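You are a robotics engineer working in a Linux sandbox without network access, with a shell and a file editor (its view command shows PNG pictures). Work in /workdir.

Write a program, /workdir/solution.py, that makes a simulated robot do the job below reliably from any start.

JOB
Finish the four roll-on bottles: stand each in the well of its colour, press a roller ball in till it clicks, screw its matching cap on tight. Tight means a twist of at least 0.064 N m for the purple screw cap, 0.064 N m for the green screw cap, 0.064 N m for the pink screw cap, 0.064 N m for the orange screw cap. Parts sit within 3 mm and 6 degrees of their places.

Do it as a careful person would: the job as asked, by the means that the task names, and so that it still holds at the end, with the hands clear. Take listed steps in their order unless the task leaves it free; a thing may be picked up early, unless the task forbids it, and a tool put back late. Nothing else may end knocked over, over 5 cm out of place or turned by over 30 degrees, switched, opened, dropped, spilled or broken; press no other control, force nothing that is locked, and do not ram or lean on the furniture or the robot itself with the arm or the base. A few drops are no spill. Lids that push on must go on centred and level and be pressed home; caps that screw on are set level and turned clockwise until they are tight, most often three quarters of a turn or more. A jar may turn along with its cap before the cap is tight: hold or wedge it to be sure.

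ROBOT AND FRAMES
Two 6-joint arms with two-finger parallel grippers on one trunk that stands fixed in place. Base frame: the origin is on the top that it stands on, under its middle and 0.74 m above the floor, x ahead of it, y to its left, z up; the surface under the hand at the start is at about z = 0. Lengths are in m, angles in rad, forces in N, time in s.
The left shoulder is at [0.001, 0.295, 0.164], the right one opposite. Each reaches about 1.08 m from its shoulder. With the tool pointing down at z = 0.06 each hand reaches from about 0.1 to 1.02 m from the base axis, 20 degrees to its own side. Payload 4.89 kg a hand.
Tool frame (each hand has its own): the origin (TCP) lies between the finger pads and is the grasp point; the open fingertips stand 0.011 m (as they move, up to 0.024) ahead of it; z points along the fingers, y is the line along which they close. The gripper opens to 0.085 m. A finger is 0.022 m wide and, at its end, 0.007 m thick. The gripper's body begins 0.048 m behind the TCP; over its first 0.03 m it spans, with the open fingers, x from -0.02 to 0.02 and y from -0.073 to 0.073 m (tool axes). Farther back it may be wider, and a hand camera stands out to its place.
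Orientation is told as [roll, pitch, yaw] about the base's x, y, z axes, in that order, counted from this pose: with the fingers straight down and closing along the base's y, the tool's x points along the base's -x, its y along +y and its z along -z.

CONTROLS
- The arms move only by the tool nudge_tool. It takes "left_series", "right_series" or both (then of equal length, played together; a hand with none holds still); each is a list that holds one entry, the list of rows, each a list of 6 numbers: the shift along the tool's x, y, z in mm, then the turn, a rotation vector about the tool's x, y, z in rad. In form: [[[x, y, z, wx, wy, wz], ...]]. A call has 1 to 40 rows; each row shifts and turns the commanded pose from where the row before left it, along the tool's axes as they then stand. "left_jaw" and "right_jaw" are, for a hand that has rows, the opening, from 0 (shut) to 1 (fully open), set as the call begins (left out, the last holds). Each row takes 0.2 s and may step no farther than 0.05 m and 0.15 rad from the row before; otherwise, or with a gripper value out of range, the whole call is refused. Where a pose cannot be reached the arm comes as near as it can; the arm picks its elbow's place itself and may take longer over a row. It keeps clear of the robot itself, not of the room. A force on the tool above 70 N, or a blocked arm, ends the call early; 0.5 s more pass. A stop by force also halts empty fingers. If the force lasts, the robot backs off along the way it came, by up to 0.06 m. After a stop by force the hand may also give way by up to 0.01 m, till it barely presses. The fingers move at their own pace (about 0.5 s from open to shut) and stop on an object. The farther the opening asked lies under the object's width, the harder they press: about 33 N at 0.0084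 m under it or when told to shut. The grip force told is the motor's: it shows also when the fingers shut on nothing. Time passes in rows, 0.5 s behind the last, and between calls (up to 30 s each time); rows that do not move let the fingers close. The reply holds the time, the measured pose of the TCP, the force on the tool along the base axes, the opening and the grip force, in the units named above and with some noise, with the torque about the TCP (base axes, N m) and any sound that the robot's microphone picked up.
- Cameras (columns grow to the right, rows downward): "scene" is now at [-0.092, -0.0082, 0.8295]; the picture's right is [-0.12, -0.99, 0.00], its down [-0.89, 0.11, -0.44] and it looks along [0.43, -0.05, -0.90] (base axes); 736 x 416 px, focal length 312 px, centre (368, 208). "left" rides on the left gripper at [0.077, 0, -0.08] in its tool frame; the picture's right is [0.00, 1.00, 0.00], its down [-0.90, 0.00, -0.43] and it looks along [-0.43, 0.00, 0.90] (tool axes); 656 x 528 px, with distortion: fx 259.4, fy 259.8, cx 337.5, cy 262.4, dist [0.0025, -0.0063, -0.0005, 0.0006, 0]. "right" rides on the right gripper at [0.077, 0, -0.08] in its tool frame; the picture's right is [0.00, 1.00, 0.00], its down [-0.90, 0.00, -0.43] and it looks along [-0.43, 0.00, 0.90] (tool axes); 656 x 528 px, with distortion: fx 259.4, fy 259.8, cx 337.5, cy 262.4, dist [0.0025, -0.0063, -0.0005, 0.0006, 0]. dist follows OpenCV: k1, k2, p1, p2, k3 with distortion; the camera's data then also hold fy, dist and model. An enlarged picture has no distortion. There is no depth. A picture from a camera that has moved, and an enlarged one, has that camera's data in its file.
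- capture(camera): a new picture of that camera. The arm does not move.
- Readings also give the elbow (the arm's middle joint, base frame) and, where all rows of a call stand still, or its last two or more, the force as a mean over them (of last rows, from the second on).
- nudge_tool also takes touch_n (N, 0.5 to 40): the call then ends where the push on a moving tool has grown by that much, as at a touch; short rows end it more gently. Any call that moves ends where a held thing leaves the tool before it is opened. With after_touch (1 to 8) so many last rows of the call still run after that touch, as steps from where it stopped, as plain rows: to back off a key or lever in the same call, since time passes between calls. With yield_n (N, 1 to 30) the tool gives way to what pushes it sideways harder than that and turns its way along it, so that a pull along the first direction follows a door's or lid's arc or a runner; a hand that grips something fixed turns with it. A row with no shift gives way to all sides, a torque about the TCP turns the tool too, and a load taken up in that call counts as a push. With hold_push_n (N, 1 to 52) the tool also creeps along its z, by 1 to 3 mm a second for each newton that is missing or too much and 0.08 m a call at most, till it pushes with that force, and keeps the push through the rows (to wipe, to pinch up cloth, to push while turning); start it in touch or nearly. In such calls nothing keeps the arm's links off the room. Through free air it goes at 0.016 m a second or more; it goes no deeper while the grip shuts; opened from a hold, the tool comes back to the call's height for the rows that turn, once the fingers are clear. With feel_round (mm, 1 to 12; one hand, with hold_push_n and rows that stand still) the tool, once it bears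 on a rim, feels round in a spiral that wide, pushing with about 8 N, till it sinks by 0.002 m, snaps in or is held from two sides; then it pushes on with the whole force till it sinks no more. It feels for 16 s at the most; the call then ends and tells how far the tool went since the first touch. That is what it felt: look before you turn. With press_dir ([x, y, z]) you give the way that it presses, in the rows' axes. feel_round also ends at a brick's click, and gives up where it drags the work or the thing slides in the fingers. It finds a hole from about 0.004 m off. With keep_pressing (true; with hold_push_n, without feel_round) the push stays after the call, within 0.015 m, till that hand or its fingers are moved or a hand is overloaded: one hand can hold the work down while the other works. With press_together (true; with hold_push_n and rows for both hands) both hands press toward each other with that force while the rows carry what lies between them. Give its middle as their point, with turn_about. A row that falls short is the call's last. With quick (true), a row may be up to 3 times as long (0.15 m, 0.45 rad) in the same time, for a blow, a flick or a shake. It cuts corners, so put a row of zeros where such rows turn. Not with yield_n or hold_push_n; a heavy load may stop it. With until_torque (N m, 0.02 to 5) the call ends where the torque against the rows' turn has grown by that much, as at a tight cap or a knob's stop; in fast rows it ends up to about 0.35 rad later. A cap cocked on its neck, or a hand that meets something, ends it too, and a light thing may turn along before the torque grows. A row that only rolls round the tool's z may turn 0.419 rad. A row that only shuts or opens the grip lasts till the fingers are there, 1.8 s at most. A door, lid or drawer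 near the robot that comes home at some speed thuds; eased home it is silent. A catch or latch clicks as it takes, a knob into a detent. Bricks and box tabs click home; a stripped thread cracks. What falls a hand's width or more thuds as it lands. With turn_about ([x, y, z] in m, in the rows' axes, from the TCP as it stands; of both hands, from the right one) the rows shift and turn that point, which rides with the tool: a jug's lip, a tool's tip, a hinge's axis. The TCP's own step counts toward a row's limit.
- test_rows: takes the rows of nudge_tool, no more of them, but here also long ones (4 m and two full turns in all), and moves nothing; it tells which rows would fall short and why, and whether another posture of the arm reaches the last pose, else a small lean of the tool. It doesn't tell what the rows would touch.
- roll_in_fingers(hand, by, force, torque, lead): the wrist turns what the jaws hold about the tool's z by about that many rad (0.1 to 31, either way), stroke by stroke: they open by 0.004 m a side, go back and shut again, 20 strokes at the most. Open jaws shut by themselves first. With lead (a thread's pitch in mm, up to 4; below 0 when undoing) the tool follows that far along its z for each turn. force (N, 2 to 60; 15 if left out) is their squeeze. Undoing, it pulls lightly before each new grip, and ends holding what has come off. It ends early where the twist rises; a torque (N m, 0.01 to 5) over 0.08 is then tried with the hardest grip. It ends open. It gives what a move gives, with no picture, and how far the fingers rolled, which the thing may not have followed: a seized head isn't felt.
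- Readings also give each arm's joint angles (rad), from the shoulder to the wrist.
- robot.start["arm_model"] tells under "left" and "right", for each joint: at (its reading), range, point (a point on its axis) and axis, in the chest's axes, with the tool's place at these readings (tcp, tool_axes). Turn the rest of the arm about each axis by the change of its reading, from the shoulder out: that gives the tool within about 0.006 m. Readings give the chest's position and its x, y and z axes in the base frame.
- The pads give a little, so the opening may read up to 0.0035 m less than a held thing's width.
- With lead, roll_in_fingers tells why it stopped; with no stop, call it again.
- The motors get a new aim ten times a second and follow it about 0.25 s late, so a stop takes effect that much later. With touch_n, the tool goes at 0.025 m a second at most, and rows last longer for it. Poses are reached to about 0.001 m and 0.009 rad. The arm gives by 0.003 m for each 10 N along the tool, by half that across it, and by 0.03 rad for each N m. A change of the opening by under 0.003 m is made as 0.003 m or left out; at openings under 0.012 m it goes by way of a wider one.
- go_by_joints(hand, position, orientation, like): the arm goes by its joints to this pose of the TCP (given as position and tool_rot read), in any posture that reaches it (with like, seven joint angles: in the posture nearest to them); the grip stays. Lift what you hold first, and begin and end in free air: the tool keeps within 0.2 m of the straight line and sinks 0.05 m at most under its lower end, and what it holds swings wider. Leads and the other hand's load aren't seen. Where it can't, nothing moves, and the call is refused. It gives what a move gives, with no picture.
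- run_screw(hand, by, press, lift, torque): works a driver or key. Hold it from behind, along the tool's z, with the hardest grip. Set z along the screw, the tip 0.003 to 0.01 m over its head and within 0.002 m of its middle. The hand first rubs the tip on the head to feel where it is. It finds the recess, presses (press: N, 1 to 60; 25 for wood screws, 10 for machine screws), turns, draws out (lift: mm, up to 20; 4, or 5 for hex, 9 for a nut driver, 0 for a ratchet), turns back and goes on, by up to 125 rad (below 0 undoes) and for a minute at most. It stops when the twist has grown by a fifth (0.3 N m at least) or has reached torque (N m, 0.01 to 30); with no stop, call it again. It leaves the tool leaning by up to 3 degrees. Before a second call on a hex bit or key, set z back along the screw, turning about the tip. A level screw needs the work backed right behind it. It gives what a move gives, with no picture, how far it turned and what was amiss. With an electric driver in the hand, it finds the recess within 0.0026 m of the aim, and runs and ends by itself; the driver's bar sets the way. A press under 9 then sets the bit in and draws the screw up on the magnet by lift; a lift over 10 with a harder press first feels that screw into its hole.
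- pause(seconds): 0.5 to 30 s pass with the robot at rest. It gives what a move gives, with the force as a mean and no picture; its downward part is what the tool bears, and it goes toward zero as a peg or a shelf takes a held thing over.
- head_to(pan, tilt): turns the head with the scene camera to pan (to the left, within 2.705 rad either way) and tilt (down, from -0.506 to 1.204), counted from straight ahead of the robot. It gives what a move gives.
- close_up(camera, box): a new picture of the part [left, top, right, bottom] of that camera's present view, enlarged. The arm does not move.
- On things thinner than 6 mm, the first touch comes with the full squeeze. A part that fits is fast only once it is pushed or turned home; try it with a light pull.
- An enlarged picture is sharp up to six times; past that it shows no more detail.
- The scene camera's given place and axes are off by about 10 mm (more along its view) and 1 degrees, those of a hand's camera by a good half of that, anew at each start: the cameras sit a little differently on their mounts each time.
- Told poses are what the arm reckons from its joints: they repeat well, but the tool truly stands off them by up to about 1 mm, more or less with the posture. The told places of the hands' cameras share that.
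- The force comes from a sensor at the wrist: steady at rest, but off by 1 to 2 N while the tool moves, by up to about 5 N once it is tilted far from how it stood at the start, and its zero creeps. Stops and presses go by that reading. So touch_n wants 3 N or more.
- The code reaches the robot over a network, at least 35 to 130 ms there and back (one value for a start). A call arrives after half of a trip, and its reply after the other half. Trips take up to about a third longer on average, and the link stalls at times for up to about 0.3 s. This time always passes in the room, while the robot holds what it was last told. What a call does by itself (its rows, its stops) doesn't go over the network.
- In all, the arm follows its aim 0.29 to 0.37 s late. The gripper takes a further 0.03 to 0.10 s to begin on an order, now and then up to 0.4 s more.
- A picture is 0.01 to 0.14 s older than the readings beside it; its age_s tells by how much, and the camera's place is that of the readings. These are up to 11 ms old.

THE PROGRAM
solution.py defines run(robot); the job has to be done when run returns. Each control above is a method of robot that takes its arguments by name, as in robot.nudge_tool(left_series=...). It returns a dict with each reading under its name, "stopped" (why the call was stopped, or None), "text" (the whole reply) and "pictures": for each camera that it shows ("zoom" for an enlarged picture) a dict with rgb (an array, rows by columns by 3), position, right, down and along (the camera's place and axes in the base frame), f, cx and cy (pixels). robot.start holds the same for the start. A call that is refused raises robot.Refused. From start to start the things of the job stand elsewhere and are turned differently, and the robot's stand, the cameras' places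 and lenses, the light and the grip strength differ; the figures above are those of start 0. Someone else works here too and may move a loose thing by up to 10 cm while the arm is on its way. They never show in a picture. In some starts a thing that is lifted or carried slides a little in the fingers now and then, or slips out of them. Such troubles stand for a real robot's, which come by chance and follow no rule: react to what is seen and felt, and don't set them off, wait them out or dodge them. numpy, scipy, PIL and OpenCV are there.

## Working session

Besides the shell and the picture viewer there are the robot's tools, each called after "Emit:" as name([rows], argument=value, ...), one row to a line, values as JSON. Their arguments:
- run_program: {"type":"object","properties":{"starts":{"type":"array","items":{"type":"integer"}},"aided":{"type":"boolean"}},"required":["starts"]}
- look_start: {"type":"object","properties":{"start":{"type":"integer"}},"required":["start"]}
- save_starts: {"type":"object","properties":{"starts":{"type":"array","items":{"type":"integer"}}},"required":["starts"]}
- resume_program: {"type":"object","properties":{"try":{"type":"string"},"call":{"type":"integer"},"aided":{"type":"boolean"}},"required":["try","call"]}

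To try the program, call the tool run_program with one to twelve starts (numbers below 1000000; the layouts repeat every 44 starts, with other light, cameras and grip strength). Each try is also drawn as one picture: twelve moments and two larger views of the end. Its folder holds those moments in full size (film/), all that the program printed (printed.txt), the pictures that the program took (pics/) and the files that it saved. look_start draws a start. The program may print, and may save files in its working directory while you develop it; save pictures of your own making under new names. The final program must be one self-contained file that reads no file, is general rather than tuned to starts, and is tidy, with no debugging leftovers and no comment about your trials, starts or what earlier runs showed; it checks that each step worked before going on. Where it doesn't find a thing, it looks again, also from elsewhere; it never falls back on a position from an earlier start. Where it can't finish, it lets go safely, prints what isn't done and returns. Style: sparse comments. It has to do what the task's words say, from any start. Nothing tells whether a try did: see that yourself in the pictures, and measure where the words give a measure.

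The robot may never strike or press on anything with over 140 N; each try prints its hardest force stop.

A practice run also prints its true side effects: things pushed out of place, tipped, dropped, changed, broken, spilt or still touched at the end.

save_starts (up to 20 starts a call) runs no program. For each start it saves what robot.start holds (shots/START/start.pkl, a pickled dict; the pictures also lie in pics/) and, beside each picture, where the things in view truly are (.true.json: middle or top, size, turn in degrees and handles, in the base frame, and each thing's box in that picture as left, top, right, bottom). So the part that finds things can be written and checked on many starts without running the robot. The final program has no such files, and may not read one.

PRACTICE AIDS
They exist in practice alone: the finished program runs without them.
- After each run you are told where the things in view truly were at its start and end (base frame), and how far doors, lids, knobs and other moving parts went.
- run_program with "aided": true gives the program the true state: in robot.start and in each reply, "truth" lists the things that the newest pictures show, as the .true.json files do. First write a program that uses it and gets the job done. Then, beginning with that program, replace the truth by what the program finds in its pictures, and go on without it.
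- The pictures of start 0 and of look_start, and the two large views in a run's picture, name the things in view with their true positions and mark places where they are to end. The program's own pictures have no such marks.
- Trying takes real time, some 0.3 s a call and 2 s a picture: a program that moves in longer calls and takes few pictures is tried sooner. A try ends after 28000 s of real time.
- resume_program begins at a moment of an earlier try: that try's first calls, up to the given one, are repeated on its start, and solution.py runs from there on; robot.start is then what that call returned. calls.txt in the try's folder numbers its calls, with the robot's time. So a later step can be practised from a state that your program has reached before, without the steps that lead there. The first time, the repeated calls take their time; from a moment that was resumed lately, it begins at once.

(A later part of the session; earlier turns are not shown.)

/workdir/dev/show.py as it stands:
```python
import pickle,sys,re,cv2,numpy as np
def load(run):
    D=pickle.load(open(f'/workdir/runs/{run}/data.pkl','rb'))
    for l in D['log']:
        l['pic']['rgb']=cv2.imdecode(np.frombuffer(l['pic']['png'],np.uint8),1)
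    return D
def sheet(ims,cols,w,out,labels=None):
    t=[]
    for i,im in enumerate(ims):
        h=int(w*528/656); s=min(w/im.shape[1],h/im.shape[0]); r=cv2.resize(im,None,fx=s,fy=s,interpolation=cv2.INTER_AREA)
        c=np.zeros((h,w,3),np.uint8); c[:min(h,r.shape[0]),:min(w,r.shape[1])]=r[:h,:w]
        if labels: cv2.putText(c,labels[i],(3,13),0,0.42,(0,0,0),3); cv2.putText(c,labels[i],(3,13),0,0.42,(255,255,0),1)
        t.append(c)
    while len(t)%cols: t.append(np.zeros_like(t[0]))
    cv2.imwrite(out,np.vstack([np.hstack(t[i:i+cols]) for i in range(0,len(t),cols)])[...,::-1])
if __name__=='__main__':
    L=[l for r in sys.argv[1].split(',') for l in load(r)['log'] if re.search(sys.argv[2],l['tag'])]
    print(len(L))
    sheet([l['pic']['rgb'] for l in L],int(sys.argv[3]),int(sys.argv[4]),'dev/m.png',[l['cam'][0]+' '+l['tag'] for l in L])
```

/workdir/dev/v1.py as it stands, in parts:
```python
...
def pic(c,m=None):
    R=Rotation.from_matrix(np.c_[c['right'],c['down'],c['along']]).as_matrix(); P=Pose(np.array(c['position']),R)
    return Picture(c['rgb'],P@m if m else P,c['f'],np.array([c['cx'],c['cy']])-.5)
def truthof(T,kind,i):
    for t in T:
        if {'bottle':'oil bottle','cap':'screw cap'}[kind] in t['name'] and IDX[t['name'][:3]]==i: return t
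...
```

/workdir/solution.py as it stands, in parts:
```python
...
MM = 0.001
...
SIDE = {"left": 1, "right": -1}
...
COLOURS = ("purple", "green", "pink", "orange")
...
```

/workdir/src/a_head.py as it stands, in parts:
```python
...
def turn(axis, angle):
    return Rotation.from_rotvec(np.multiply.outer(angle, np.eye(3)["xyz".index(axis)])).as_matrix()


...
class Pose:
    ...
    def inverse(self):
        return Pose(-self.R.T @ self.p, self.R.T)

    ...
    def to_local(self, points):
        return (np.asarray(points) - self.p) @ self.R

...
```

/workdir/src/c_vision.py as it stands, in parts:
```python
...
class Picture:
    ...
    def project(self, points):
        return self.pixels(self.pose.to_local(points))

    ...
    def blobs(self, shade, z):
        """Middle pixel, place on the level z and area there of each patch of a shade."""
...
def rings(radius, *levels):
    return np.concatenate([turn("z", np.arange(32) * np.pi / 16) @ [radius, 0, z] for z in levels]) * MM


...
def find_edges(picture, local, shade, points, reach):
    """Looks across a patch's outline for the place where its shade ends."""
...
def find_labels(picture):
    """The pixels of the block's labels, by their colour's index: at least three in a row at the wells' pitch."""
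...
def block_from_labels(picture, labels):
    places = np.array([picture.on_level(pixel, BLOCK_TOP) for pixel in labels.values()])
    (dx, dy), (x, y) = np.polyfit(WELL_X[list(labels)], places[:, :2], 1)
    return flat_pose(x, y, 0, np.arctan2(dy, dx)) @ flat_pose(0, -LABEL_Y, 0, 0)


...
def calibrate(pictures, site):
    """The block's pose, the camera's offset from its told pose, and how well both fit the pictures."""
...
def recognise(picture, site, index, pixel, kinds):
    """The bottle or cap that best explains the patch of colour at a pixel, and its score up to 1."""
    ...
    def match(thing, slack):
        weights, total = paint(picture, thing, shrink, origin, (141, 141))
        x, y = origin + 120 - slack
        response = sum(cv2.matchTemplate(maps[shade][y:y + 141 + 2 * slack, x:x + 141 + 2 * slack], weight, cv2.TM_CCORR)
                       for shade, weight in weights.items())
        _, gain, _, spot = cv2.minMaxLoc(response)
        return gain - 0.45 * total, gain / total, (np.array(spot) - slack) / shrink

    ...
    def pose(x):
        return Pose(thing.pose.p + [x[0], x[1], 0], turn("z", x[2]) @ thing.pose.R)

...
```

View /workdir/dev/m.png

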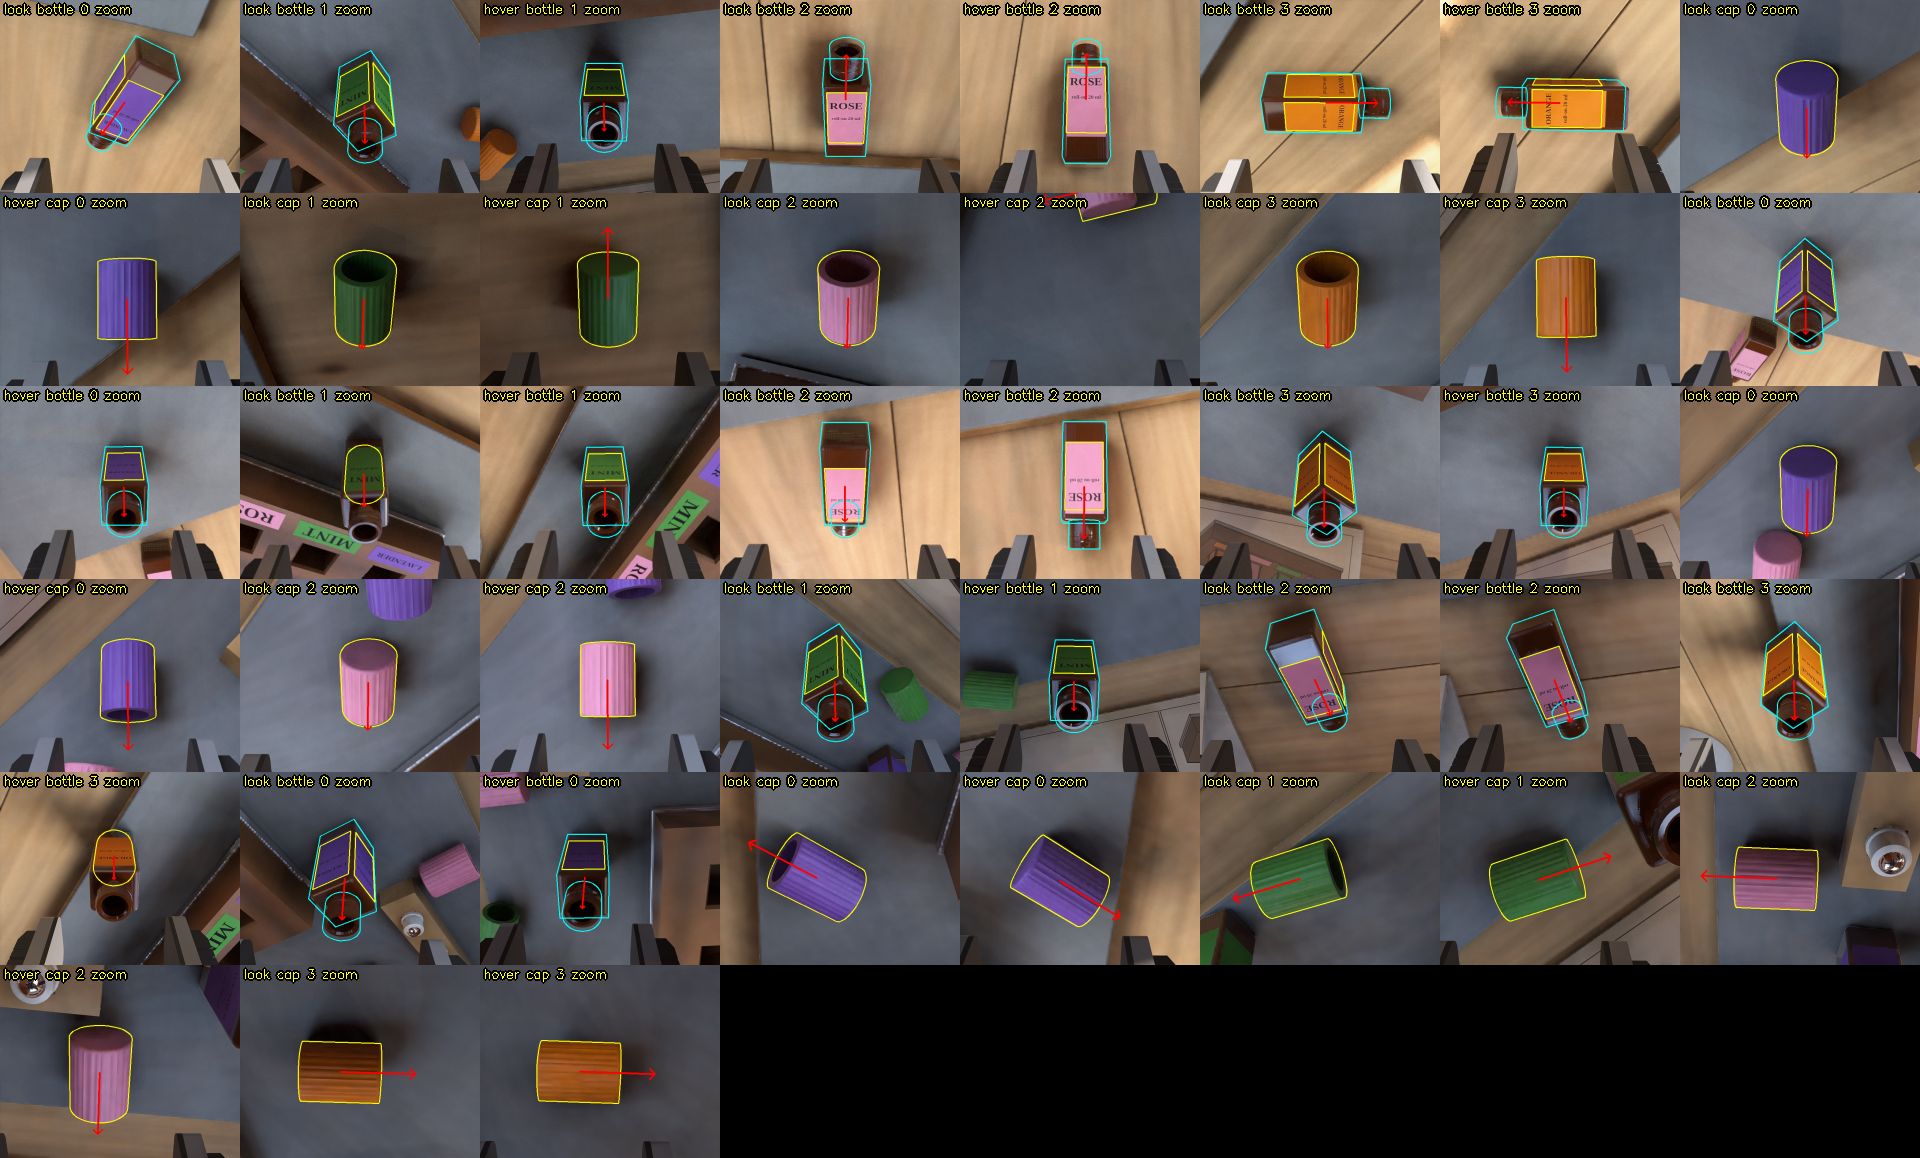

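View /workdir/dev/m2.png

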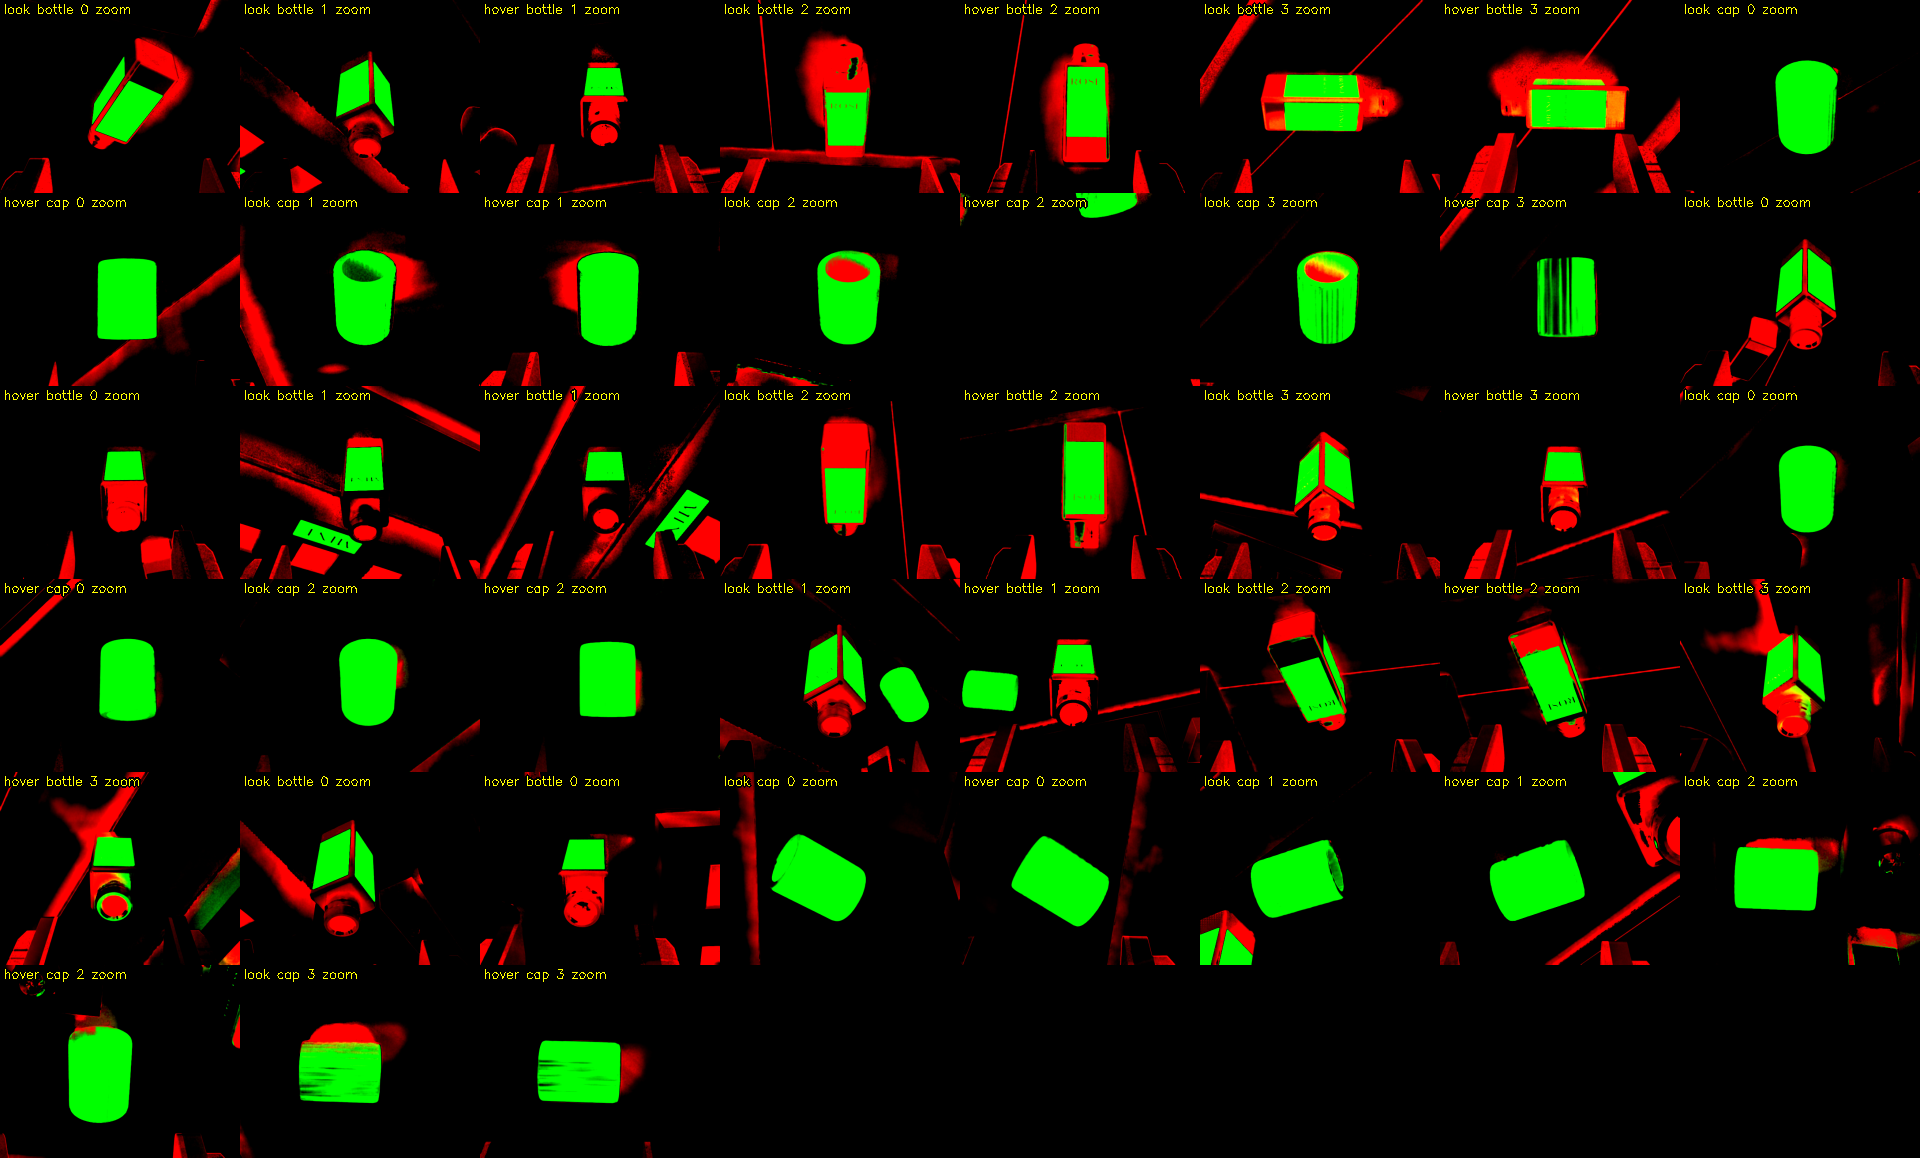

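```bash
cd /workdir; cat > dev/v2.py <<'EOF'
exec(open('dev/v1.py').read().split("if __name__")[0])
S=[]
for r in (45,46,71):
    D=load(f'018_start{r}'); L=D['log']
    p=pic(L[0]['pic']); site=block_from_labels(p,find_labels(p))
    for h in SIDE:
        P=[pic(l['pic']) for l in L if l['cam']==h and re.match('cal[0123] zoom',l['tag'])]
        blk,m,sh=calibrate(P,site); print(r,h,len(P),blk.p/MM,np.degrees(blk.yaw).round(2))
        for l in L:
            k=re.match(r'(look|hover) (cap|bottle) (\d) zoom',l['tag'])
            if l['cam']==h and k and k[2]=='bottle':
                i=int(k[3]); p=pic(l['pic'],m); T=truthof(l['truth'],k[2],i)
                b=min([b for b in p.blobs(COLOURS[i],0.03) if b[2]>6e-5],key=lambda b:np.linalg.norm(b[0]-[328,264]))
                th,sc=recognise(p,blk,i,b[0],(k[2],))
                # free label edges on the most frontal face
                eye=th.pose.to_local(p.pose.p); R=max(turn('z',np.arange(4)*np.pi/2),key=lambda R:eye@R[:,0])
                loc=p.pose.inverse()@th.pose
                pts,tg,nm,scale=find_edges(p,loc,COLOURS[i],BOTTLE_LABEL@R.T,0.004)
                rays=np.c_[(tg-p.centre)/p.f,np.ones(len(tg))]@p.pose.R.T@th.pose.R@R; e=eye@R
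                q=(e+rays*((0.0126-e[0])/rays[:,:1]))/MM; m0=pts@R/MM
                z0=np.median(q[abs(m0[:,2]-m0[:,2].min())<.01,2]); z1=np.median(q[abs(m0[:,2]-m0[:,2].max())<.01,2]); y0=np.median(q[m0[:,1]<-10.49,1]); y1=np.median(q[m0[:,1]>10.49,1])
                off=th.pose.to_local(np.array(T['centre']))[2]/MM if th.attitude=='lying' else (blk.p[2]+.0475-th.pose.p[2])/MM
                print('  ',l['tag'],th.attitude,np.array([z0-off,z1-off,z1-z0,y1-y0]))
EOF
python3 dev/v2.py
```

```text
45 left 4 [290.74 -14.2    0.59] -93.91
   look bottle 0 zoom lying [-23.05  16.99  40.05  20.58]
   look bottle 1 zoom upright [-25.89  15.13  41.02  21.33]
   hover bottle 1 zoom upright [-25.83  15.05  40.88  20.96]
   look bottle 2 zoom lying [-22.27  17.64  39.91  20.77]
   hover bottle 2 zoom lying [-22.98  17.01  40.    20.56]
   look bottle 3 zoom lying [-21.75  18.41  40.16  20.46]
   hover bottle 3 zoom lying [-22.52  17.52  40.04  20.49]
45 right 4 [289.91 -14.11   0.88] -93.94
46 left 4 [197.23  69.56   0.27] -102.49
   look bottle 0 zoom upright [-25.88  15.06  40.94  21.12]
   hover bottle 0 zoom upright [-25.78  15.01  40.79  20.84]
   look bottle 1 zoom upright [-25.82  15.02  40.84  20.94]
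   hover bottle 1 zoom upright [-25.64  15.02  40.66  20.86]
   look bottle 2 zoom lying [-23.03  17.06  40.09  20.62]
   hover bottle 2 zoom lying [-23.1   16.97  40.07  20.59]
   look bottle 3 zoom upright [-25.73  15.18  40.91  21.08]
   hover bottle 3 zoom upright [-25.83  15.03  40.86  20.88]
46 right 3 [197.56  69.84  -0.1 ] -102.63
71 left 4 [248.55  41.72   0.06] -97.63
   look bottle 1 zoom upright [-25.51  15.07  40.58  21.45]
   hover bottle 1 zoom upright [-25.66  15.01  40.67  20.88]
   look bottle 2 zoom lying [-22.71  17.49  40.2   20.56]
   hover bottle 2 zoom lying [-23.01  17.01  40.02  20.63]
   look bottle 3 zoom upright [-22.95  17.05  40.    20.89]
   hover bottle 3 zoom upright [-25.5   15.02  40.52  20.89]
71 right 3 [248.14  42.01   0.94] -96.36
   look bottle 0 zoom upright [-25.78  15.09  40.87  21.06]
   hover bottle 0 zoom upright [-25.55  15.02  40.57  20.87]
```

```bash
cd /workdir; sed -i 's/BOTTLE_LABEL = .*/BOTTLE_LABEL = cuboid([12.6], (-10.3, 10.3), (-22.8, 17.2))/' src/c_vision.py; cat > dev/v3.py <<'EOF'
exec(open('dev/v1.py').read().split("if __name__")[0])
ims=[]
for r in (45,46,71):
    D=load(f'018_start{r}'); L=D['log']
    p=pic(L[0]['pic']); site=block_from_labels(p,find_labels(p))
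    h='right'
    P=[pic(l['pic']) for l in L if l['cam']==h and re.match('cal[0123] zoom',l['tag'])]
    blk,m,sh=calibrate(P,site)
    print([(blk.to_local(t['centre'])/MM).round(1).tolist() for t in L[-1]['truth'] if 'ball' in t['name']])
    for l in L:
        if re.match('(look|hover) ball 1 zoom',l['tag']):
            p=pic(l['pic'],m); T=min([t for t in l['truth'] if 'ball' in t['name']],key=lambda t:np.linalg.norm(p.project(np.array(t['centre']))-[328,264])); 
            c=np.array(T['centre'])+[0,0,blk.p[2]]; im=cv2.resize(p.rgb,None,fx=2.5,fy=2.5,interpolation=cv2.INTER_CUBIC)
            for rad,z in ((7,8.5),(7,1),(8,0),(8,-1.5),(6,-3)):
                for q in (p.project(c+rings(rad,z))+.5)*2.5-.5: cv2.circle(im,tuple(q.round().astype(int)),1,(255,0,0) if rad==7 else (0,255,0),-1)
            u,v=(p.project(c)*2.5).astype(int); ims.append(im[v-200:v+200,u-248:u+248])
ims+=[cv2.imread('runs/008_start0/pics/056_zoom.png')[120:400,150:500,::-1],cv2.imread('runs/008_start0/pics/082_zoom.png')[100:380,200:550,::-1]]
sheet(ims,4,480,'dev/m.png')
EOF
python3 dev/v3.py
```

```text
[[168.0, 90.9, 30.1], [213.1, 91.0, 30.1], [258.2, 91.1, 30.1], [302.4, 90.1, 30.1]]
[[167.2, 90.2, 31.1], [212.3, 90.0, 31.1], [257.4, 89.9, 31.1], [302.3, 90.7, 31.1]]
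[[169.5, 86.2, 30.1], [214.9, 85.2, 30.1], [259.3, 84.1, 30.1], [304.7, 83.1, 30.1]]
```

View /workdir/dev/m.png

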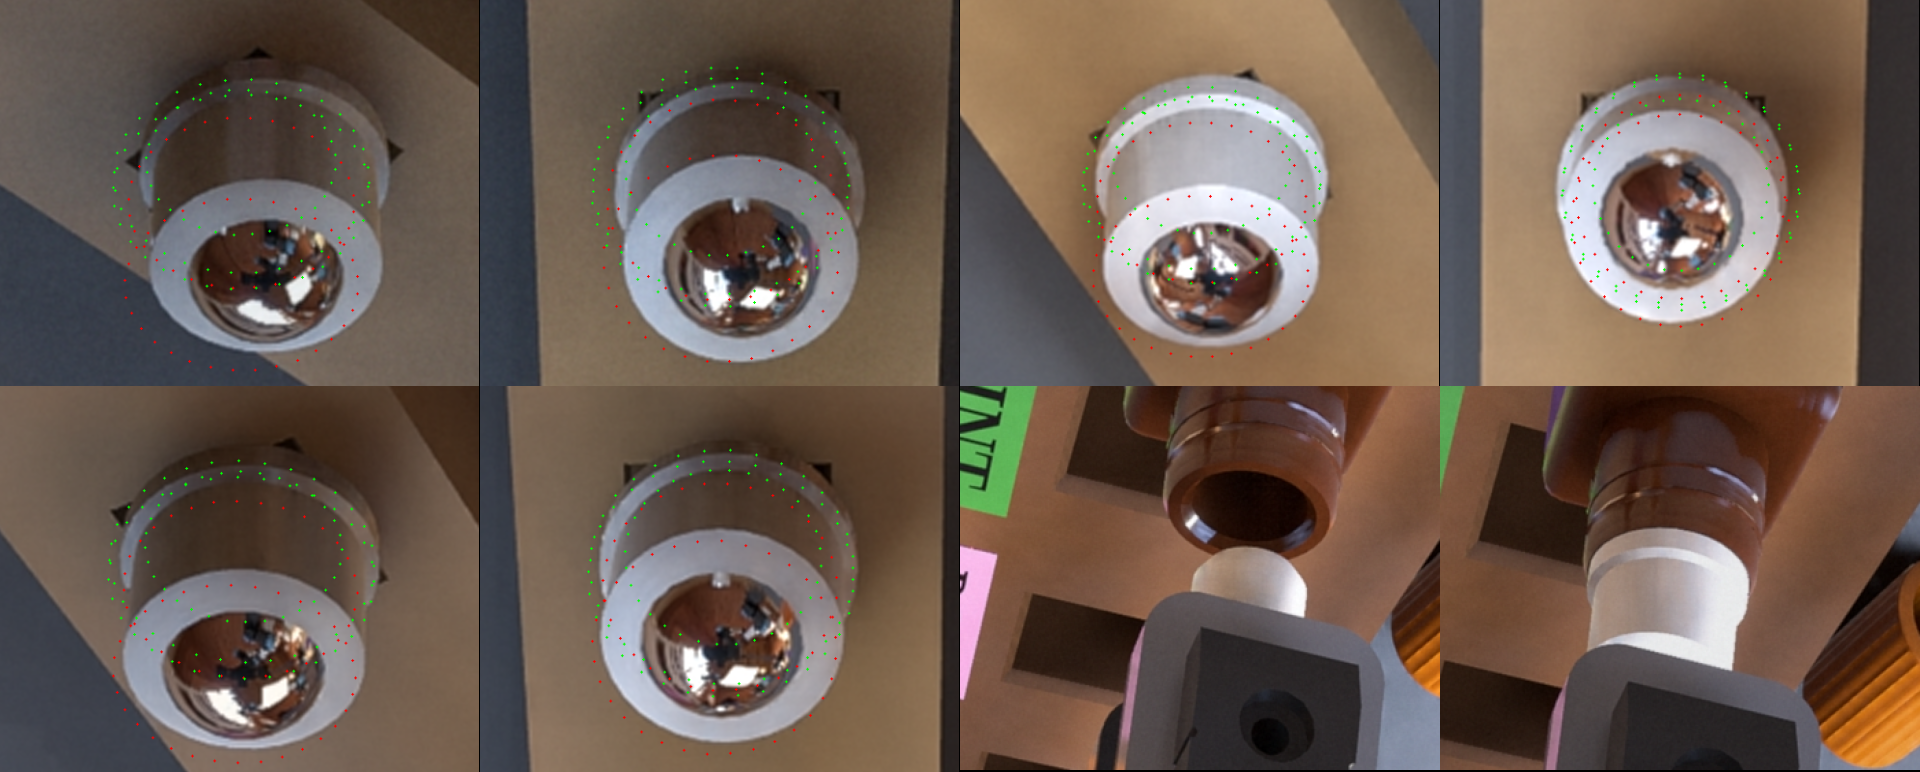

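```bash
cd /workdir; cat dev/e9.py; tail -n 25 runs/016_start0/printed.txt | cut -c1-220; grep -n -B3 -A8 "snap" runs/008_start0/printed.txt | cut -c1-200 | head -40; grep -n "hold_push" dev/e*.py | cut -c1-200
```

```text
def brief(o,h='right'):
    print('   ',o['t'],o[h+'_position'],o[h+'_tool_rot'],o.get(h+'_mean force',o[h+'_force']),o[h+'_ft_torque'],o[h+'_width'],o[h+'_gripper_force'],[l[:70] for l in o['text'].split('\n') if not l.startswith(('left','right','chest','head','t:'))],[ (t['centre'][2],t['yaw']) for t in o.get('truth',[]) if 'purple' in t['name'] or 'lav' in t['name']])
def run(robot):
    b=Bot(robot); b.state=b.call('pause',seconds=0.5)
    brief(b.call('nudge_tool',right_series=[[[0]*6]*2],right_jaw=0))
    for i in range(18):
        o=b.call('nudge_tool',right_series=[[[0,0,0.0,0,0,-0.04 if i<8 else -0.12]]]); brief(o)
    for i in range(16):
        o=b.call('nudge_tool',right_series=[[[0,0,0.0,0,0,0.12 if i<8 else 0.06]]]); brief(o)
    o=b.call('nudge_tool',right_series=[[[0,0,-0.05,0,0,-0.3]]*5]); brief(o)
    o=b.call('nudge_tool',right_series=[[[0,0,0.05,0,0,0.25]]*12],until_torque=0.12); brief(o)
    brief(b.call('pause',seconds=0.5))
    for i in range(10):
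        o=b.call('nudge_tool',right_series=[[[0,0,0.0,0,0,-0.04]]]); brief(o)
    272.2 [0.2724, 0.0478, 0.1196] [0.002, 0.005, 2.47] [-1.1, -0.7, -1.0] [0.12, -0.12, -0.02] 0.0236 32.9 [] [(0.06, -162.0), (0.099, -77.0)]
# 38 nudge_tool real 11.59 t 274.4 pics [] stopped stopped in row 8 (right hand): the torque grew by the amount asked; the commanded pose is now the measured one
    274.4 [0.2728, 0.0476, 0.1188] [-0.002, 0.005, 0.871] [-1.9, -0.3, -0.7] [0.02, -0.26, -0.1] 0.024 33.0 ['stopped in row 8 (right hand): the torque grew by the amount asked; th'] [(0.06, -162.0), (0.098, -162.0)]
# 39 pause real 5.12 t 275.5 pics [] stopped None
    275.5 [0.2727, 0.0476, 0.1188] [-0.002, 0.006, 0.88] [-1.3, -0.29, -0.7] [0.03, -0.15, -0.13] 0.024 32.4 [] [(0.06, -162.0), (0.098, -162.0)]
# 40 nudge_tool real 5.27 t 276.4 pics [] stopped None
    276.4 [0.2728, 0.0476, 0.1188] [-0.002, 0.005, 0.917] [-0.4, -0.2, -1.0] [-0.01, -0.05, -0.12] 0.024 32.4 [] [(0.06, -162.0), (0.098, -160.0)]
# 41 nudge_tool real 6.05 t 277.4 pics [] stopped None
    277.4 [0.2728, 0.0476, 0.1189] [-0.002, 0.005, 0.958] [-0.7, -0.1, -0.6] [-0.01, -0.09, -0.1] 0.024 32.7 [] [(0.06, -162.0), (0.098, -157.0)]
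# 42 nudge_tool real 4.87 t 278.3 pics [] stopped None
    278.3 [0.2728, 0.0476, 0.1189] [-0.002, 0.005, 0.995] [-1.2, -0.2, 0.2] [0.01, -0.16, -0.1] 0.024 32.7 [] [(0.06, -162.0), (0.098, -155.0)]
# 43 nudge_tool real 4.3 t 279.2 pics [] stopped None
    279.2 [0.2728, 0.0476, 0.1189] [0.0, 0.005, 1.04] [-0.3, -1.2, -0.9] [0.17, -0.02, -0.1] 0.024 32.9 [] [(0.06, -162.0), (0.098, -153.0)]
# 44 nudge_tool real 4.74 t 280.2 pics [] stopped None
    280.2 [0.2728, 0.0476, 0.1189] [0.0, 0.005, 1.08] [-0.7, 0.7, -0.9] [-0.1, -0.12, -0.07] 0.024 33.1 [] [(0.06, -162.0), (0.098, -150.0)]
# 45 nudge_tool real 5.44 t 281.1 pics [] stopped None
    281.1 [0.2728, 0.0476, 0.1189] [0.0, 0.005, 1.117] [-0.1, 0.0, -0.8] [0.0, -0.01, -0.06] 0.024 32.8 [] [(0.06, -162.0), (0.098, -148.0)]
# 46 nudge_tool real 4.12 t 282.1 pics [] stopped None
    282.1 [0.2728, 0.0476, 0.1189] [0.0, 0.005, 1.162] [-1.5, -0.1, -0.6] [0.0, -0.21, -0.06] 0.024 33.0 [] [(0.06, -162.0), (0.098, -146.0)]
# 47 nudge_tool real 4.04 t 283.0 pics [] stopped None
    283.0 [0.2728, 0.0476, 0.119] [0.0, 0.005, 1.197] [-1.3, -0.3, -0.8] [0.03, -0.17, -0.04] 0.024 32.4 [] [(0.06, -162.0), (0.098, -144.0)]
# 48 nudge_tool real 4.59 t 283.9 pics [] stopped None
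    283.9 [0.2727, 0.0477, 0.119] [0.0, 0.005, 1.241] [-1.2, -0.3, -0.8] [0.04, -0.17, -0.04] 0.024 32.8 [] [(0.06, -162.0), (0.098, -141.0)]
# 49 nudge_tool real 3.91 t 284.8 pics [] stopped None
    284.8 [0.2727, 0.0477, 0.119] [0.0, 0.005, 1.278] [-1.4, -0.1, -1.8] [-0.02, -0.21, -0.04] 0.024 32.3 [] [(0.06, -162.0), (0.098, -139.0)]
110-   SAY ['t: 75.4']
111-[0.273, 0.0483, 0.123] [-2.5, -1.3, 14.1] 0.014
112-# 56 nudge_tool real 5.13 t 76.7 pics [] stopped None
113:   SAY ['t: 76.7', 'heard: snap']
114-[0.2729, 0.0478, 0.1222] [-3.5, -1.1, 14.2] 0.014
115-# 57 nudge_tool real 3.9 t 78.0 pics [] stopped None
116-   SAY ['t: 78.0']
117-[0.2729, 0.0477, 0.1221] [-3.4, -0.6, 16.0] 0.014
118-# 58 nudge_tool real 5.61 t 79.4 pics [] stopped None
119-   SAY ['t: 79.4']
120-[0.2729, 0.0477, 0.1221] [-3.8, -1.4, 18.8] 0.014
121-# 59 nudge_tool real 5.53 t 80.7 pics [] stopped None
```

```bash
cd /workdir; cat dev/e7.py | head -50;  cut -c1-170 runs/014_start0/printed.txt | grep -v "^#" | head -50
```

```text
def run(robot):
    b=Bot(robot); b.state=b.call('pause',seconds=0.5)
    def frame(o,a):
        a=np.radians(a);u=np.array([np.cos(a),np.sin(a),0]);v=np.array([-u[1],u[0],0])
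        return lambda x,y,z: np.array([o[0],o[1],0])+u*x+v*y+[0,0,z], a+np.pi/2
    FL,aL=frame((.29399,-.03485),-75.25); FR,aR=frame((.29401,-.03378),-75.39)
    up=np.array([0,0,1.]); c=np.array([0.31906,-0.36057,0.024])
    b.move('right',([0.3,-0.1,0.18],yt(0,0)),([0.35,-0.33,0.1],yt(0,0)),jaw=0.04)
    z=cam(snap(b,'right',c,55),MOUNT0['right']); c,a=capfit(z,'purple',c)
    a=(a%np.pi)-np.pi
    R=yt(a,0); b.move('right',(c+[0,0,0.07],R)); fine(b,'right',c+up*(0.024-0.006),R); b.jaw('right',0,3); tcpshot(b,'right')
    c2=np.array([0.33,-0.22,0.024]); R=yt(0,0)
    b.move('right',(c+up*0.08,yt(a,0)),(c2+up*0.08,R),(c2+up*0.023,R)); down(b,'right',0.012,4,0.001)
    b.jaw('right',0.04,2); b.move('right',(c2+[0.02,0,0.08],R))
    z=cam(snap(b,'right',c2,55),MOUNT0['right']); c,a=capfit(z,'purple',c2)
    a=(a+np.pi/2)%np.pi-np.pi/2; ax=np.array([np.cos(a),np.sin(a),0])
    R=yt(a,np.pi/4); p=c-0.0022*up-0.004*ax-0.024*R[:,2]
    b.move('right',(p-0.04*R[:,2]+up*0.03,R),(p-0.04*R[:,2],R),jaw=0.04)
    b.move('right',(p,R),step=0.01); tcpshot(b,'right')
    b.jaw('right',0,3); tcpshot(b,'right')
    R2=yt(0,-np.pi/4); c2=np.array([0.33,-0.22,0.012+0.0155]); 
    G=R.T@(c-p); p2=c2-R2@G; print(R2@R.T@ax)
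    b.move('right',(p+[0,0,0.05],R),(p2+[0,0,0.05],R2),(p2+[0,0,0.006],R2)); tcpshot(b,'right')
    down(b,'right',0.012,4,0.001)
    b.jaw('right',0.04,2); tcpshot(b,'right')
    b.move('right',(p2-0.04*R2[:,2],R2),(c2+[0.02,0,0.07],yt(aR,0)))
    z=cam(snap(b,'right',c2,55),MOUNT0['right'])
    q=proj(z,c2); cs=[x[:,0]+.5 for x in cv2.findContours(cmask(z['rgb'],'purple').astype(np.uint8),0,1)[0] if cv2.contourArea(x)>500]
    C=min(cs,key=lambda x:np.linalg.norm(x.mean(0)-q)); h=(C@DIRS.T).max(0)+.5
    s=least_squares(lambda x:(proj(z,cyl(np.r_[x[:2],c2[2]],up))@DIRS.T).max(0)-h+x[2],np.r_[c2[:2],0],loss='soft_l1',x_scale=[.001,.001,1]); print('upright fit',s.x,np.median(abs(s.fun)))
    c2[:2]=s.x[:2]
    R=yt(aR,0)
    b.move('right',(c2+[0,0,0.06],R)); fine(b,'right',c2+[0,0,0.024-0.003],R); b.jaw('right',0,3); tcpshot(b,'right')
    b.move('right',(c2+[0,0,0.13],R),(FR(-0.084,0,0.155),R)); fine(b,'right',FR(-0.084,0,0.149),R); tcpshot(b,'right'); snap(b,'left',FL(-0.084,0,0.1),55)
    down(b,'right',0.04,4,0.001);tcpshot(b,'right'); snap(b,'left',FL(-0.084,0,0.1),55)
    for i in range(14):
        o=b.call('nudge_tool',right_series=[[[0,0,0.1,0,0,0.2]]+[[0]*6]*2]); say(o); print(o['right_position'],o['right_tool_rot'],o['right_force'],o['right_ft_torque'],o['right_width'])
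    snap(b,'left',FL(-0.084,0,0.1),55)
   err mm [ 0.1  0.1 -0.2] rot [-0.003 -0.     0.003] F [-1.0, -0.3, -0.1] T [0.04, -0.16, 0.0] w 0.0852 0.0
    145.2 [0.2725, 0.0479, 0.1253] [-0.003, 0.007, -0.042] [-0.62, -0.16, -0.85] [0.0, -0.08, 0.02] 0.024 32.7 []
    146.5 [0.2725, 0.0479, 0.1252] [-0.004, 0.007, -0.342] [-1.23, -0.53, -1.14] [0.04, -0.29, -0.01] 0.024 32.5 []
    147.8 [0.2726, 0.0479, 0.1251] [-0.003, 0.005, -0.64] [-0.49, -0.07, -1.25] [-0.05, -0.15, 0.0] 0.024 32.4 []
    149.2 [0.2728, 0.0482, 0.125] [-0.005, 0.003, -0.942] [-0.17, -0.14, -1.44] [0.03, -0.07, 0.02] 0.024 33.2 []
    150.5 [0.2729, 0.0481, 0.1246] [-0.005, 0.002, -1.241] [-1.25, -0.22, -1.26] [-0.06, -0.27, -0.01] 0.024 33.0 []
    151.9 [0.273, 0.048, 0.1245] [-0.004, 0.002, -1.545] [0.16, -0.36, -1.25] [-0.03, 0.0, 0.0] 0.024 32.5 []
    164.7 [0.2731, 0.0479, 0.1239] [0.0, -0.004, -1.583] [-1.04, -0.08, -0.79] [-0.04, -0.13, 0.0] 0.036 0.1 ['fingers rolled: 0.995', 'strokes: 1']
    177.3 [0.273, 0.0477, 0.1235] [0.0, -0.007, -1.62] [-1.4, 0.19, -0.43] [-0.02, -0.19, 0.0] 0.0356 0.1 ['fingers rolled: 0.995', 'strokes: 1']
    190.1 [0.273, 0.0476, 0.123] [0.002, -0.011, -1.656] [-1.08, -0.77, -0.74] [0.08, -0.12, -0.02] 0.0356 0.1 ['fingers rolled: 0.995', 'strokes: 1']
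    235.8 [0.2727, 0.048, 0.1186] [-0.005, 0.003, 0.889] [-0.85, 0.2, -1.51] [-0.07, -0.13, -0.02] 0.0356 0.0 ['fingers rolled: 7.819', 'strokes: 5', 'stopped: the twist 
```

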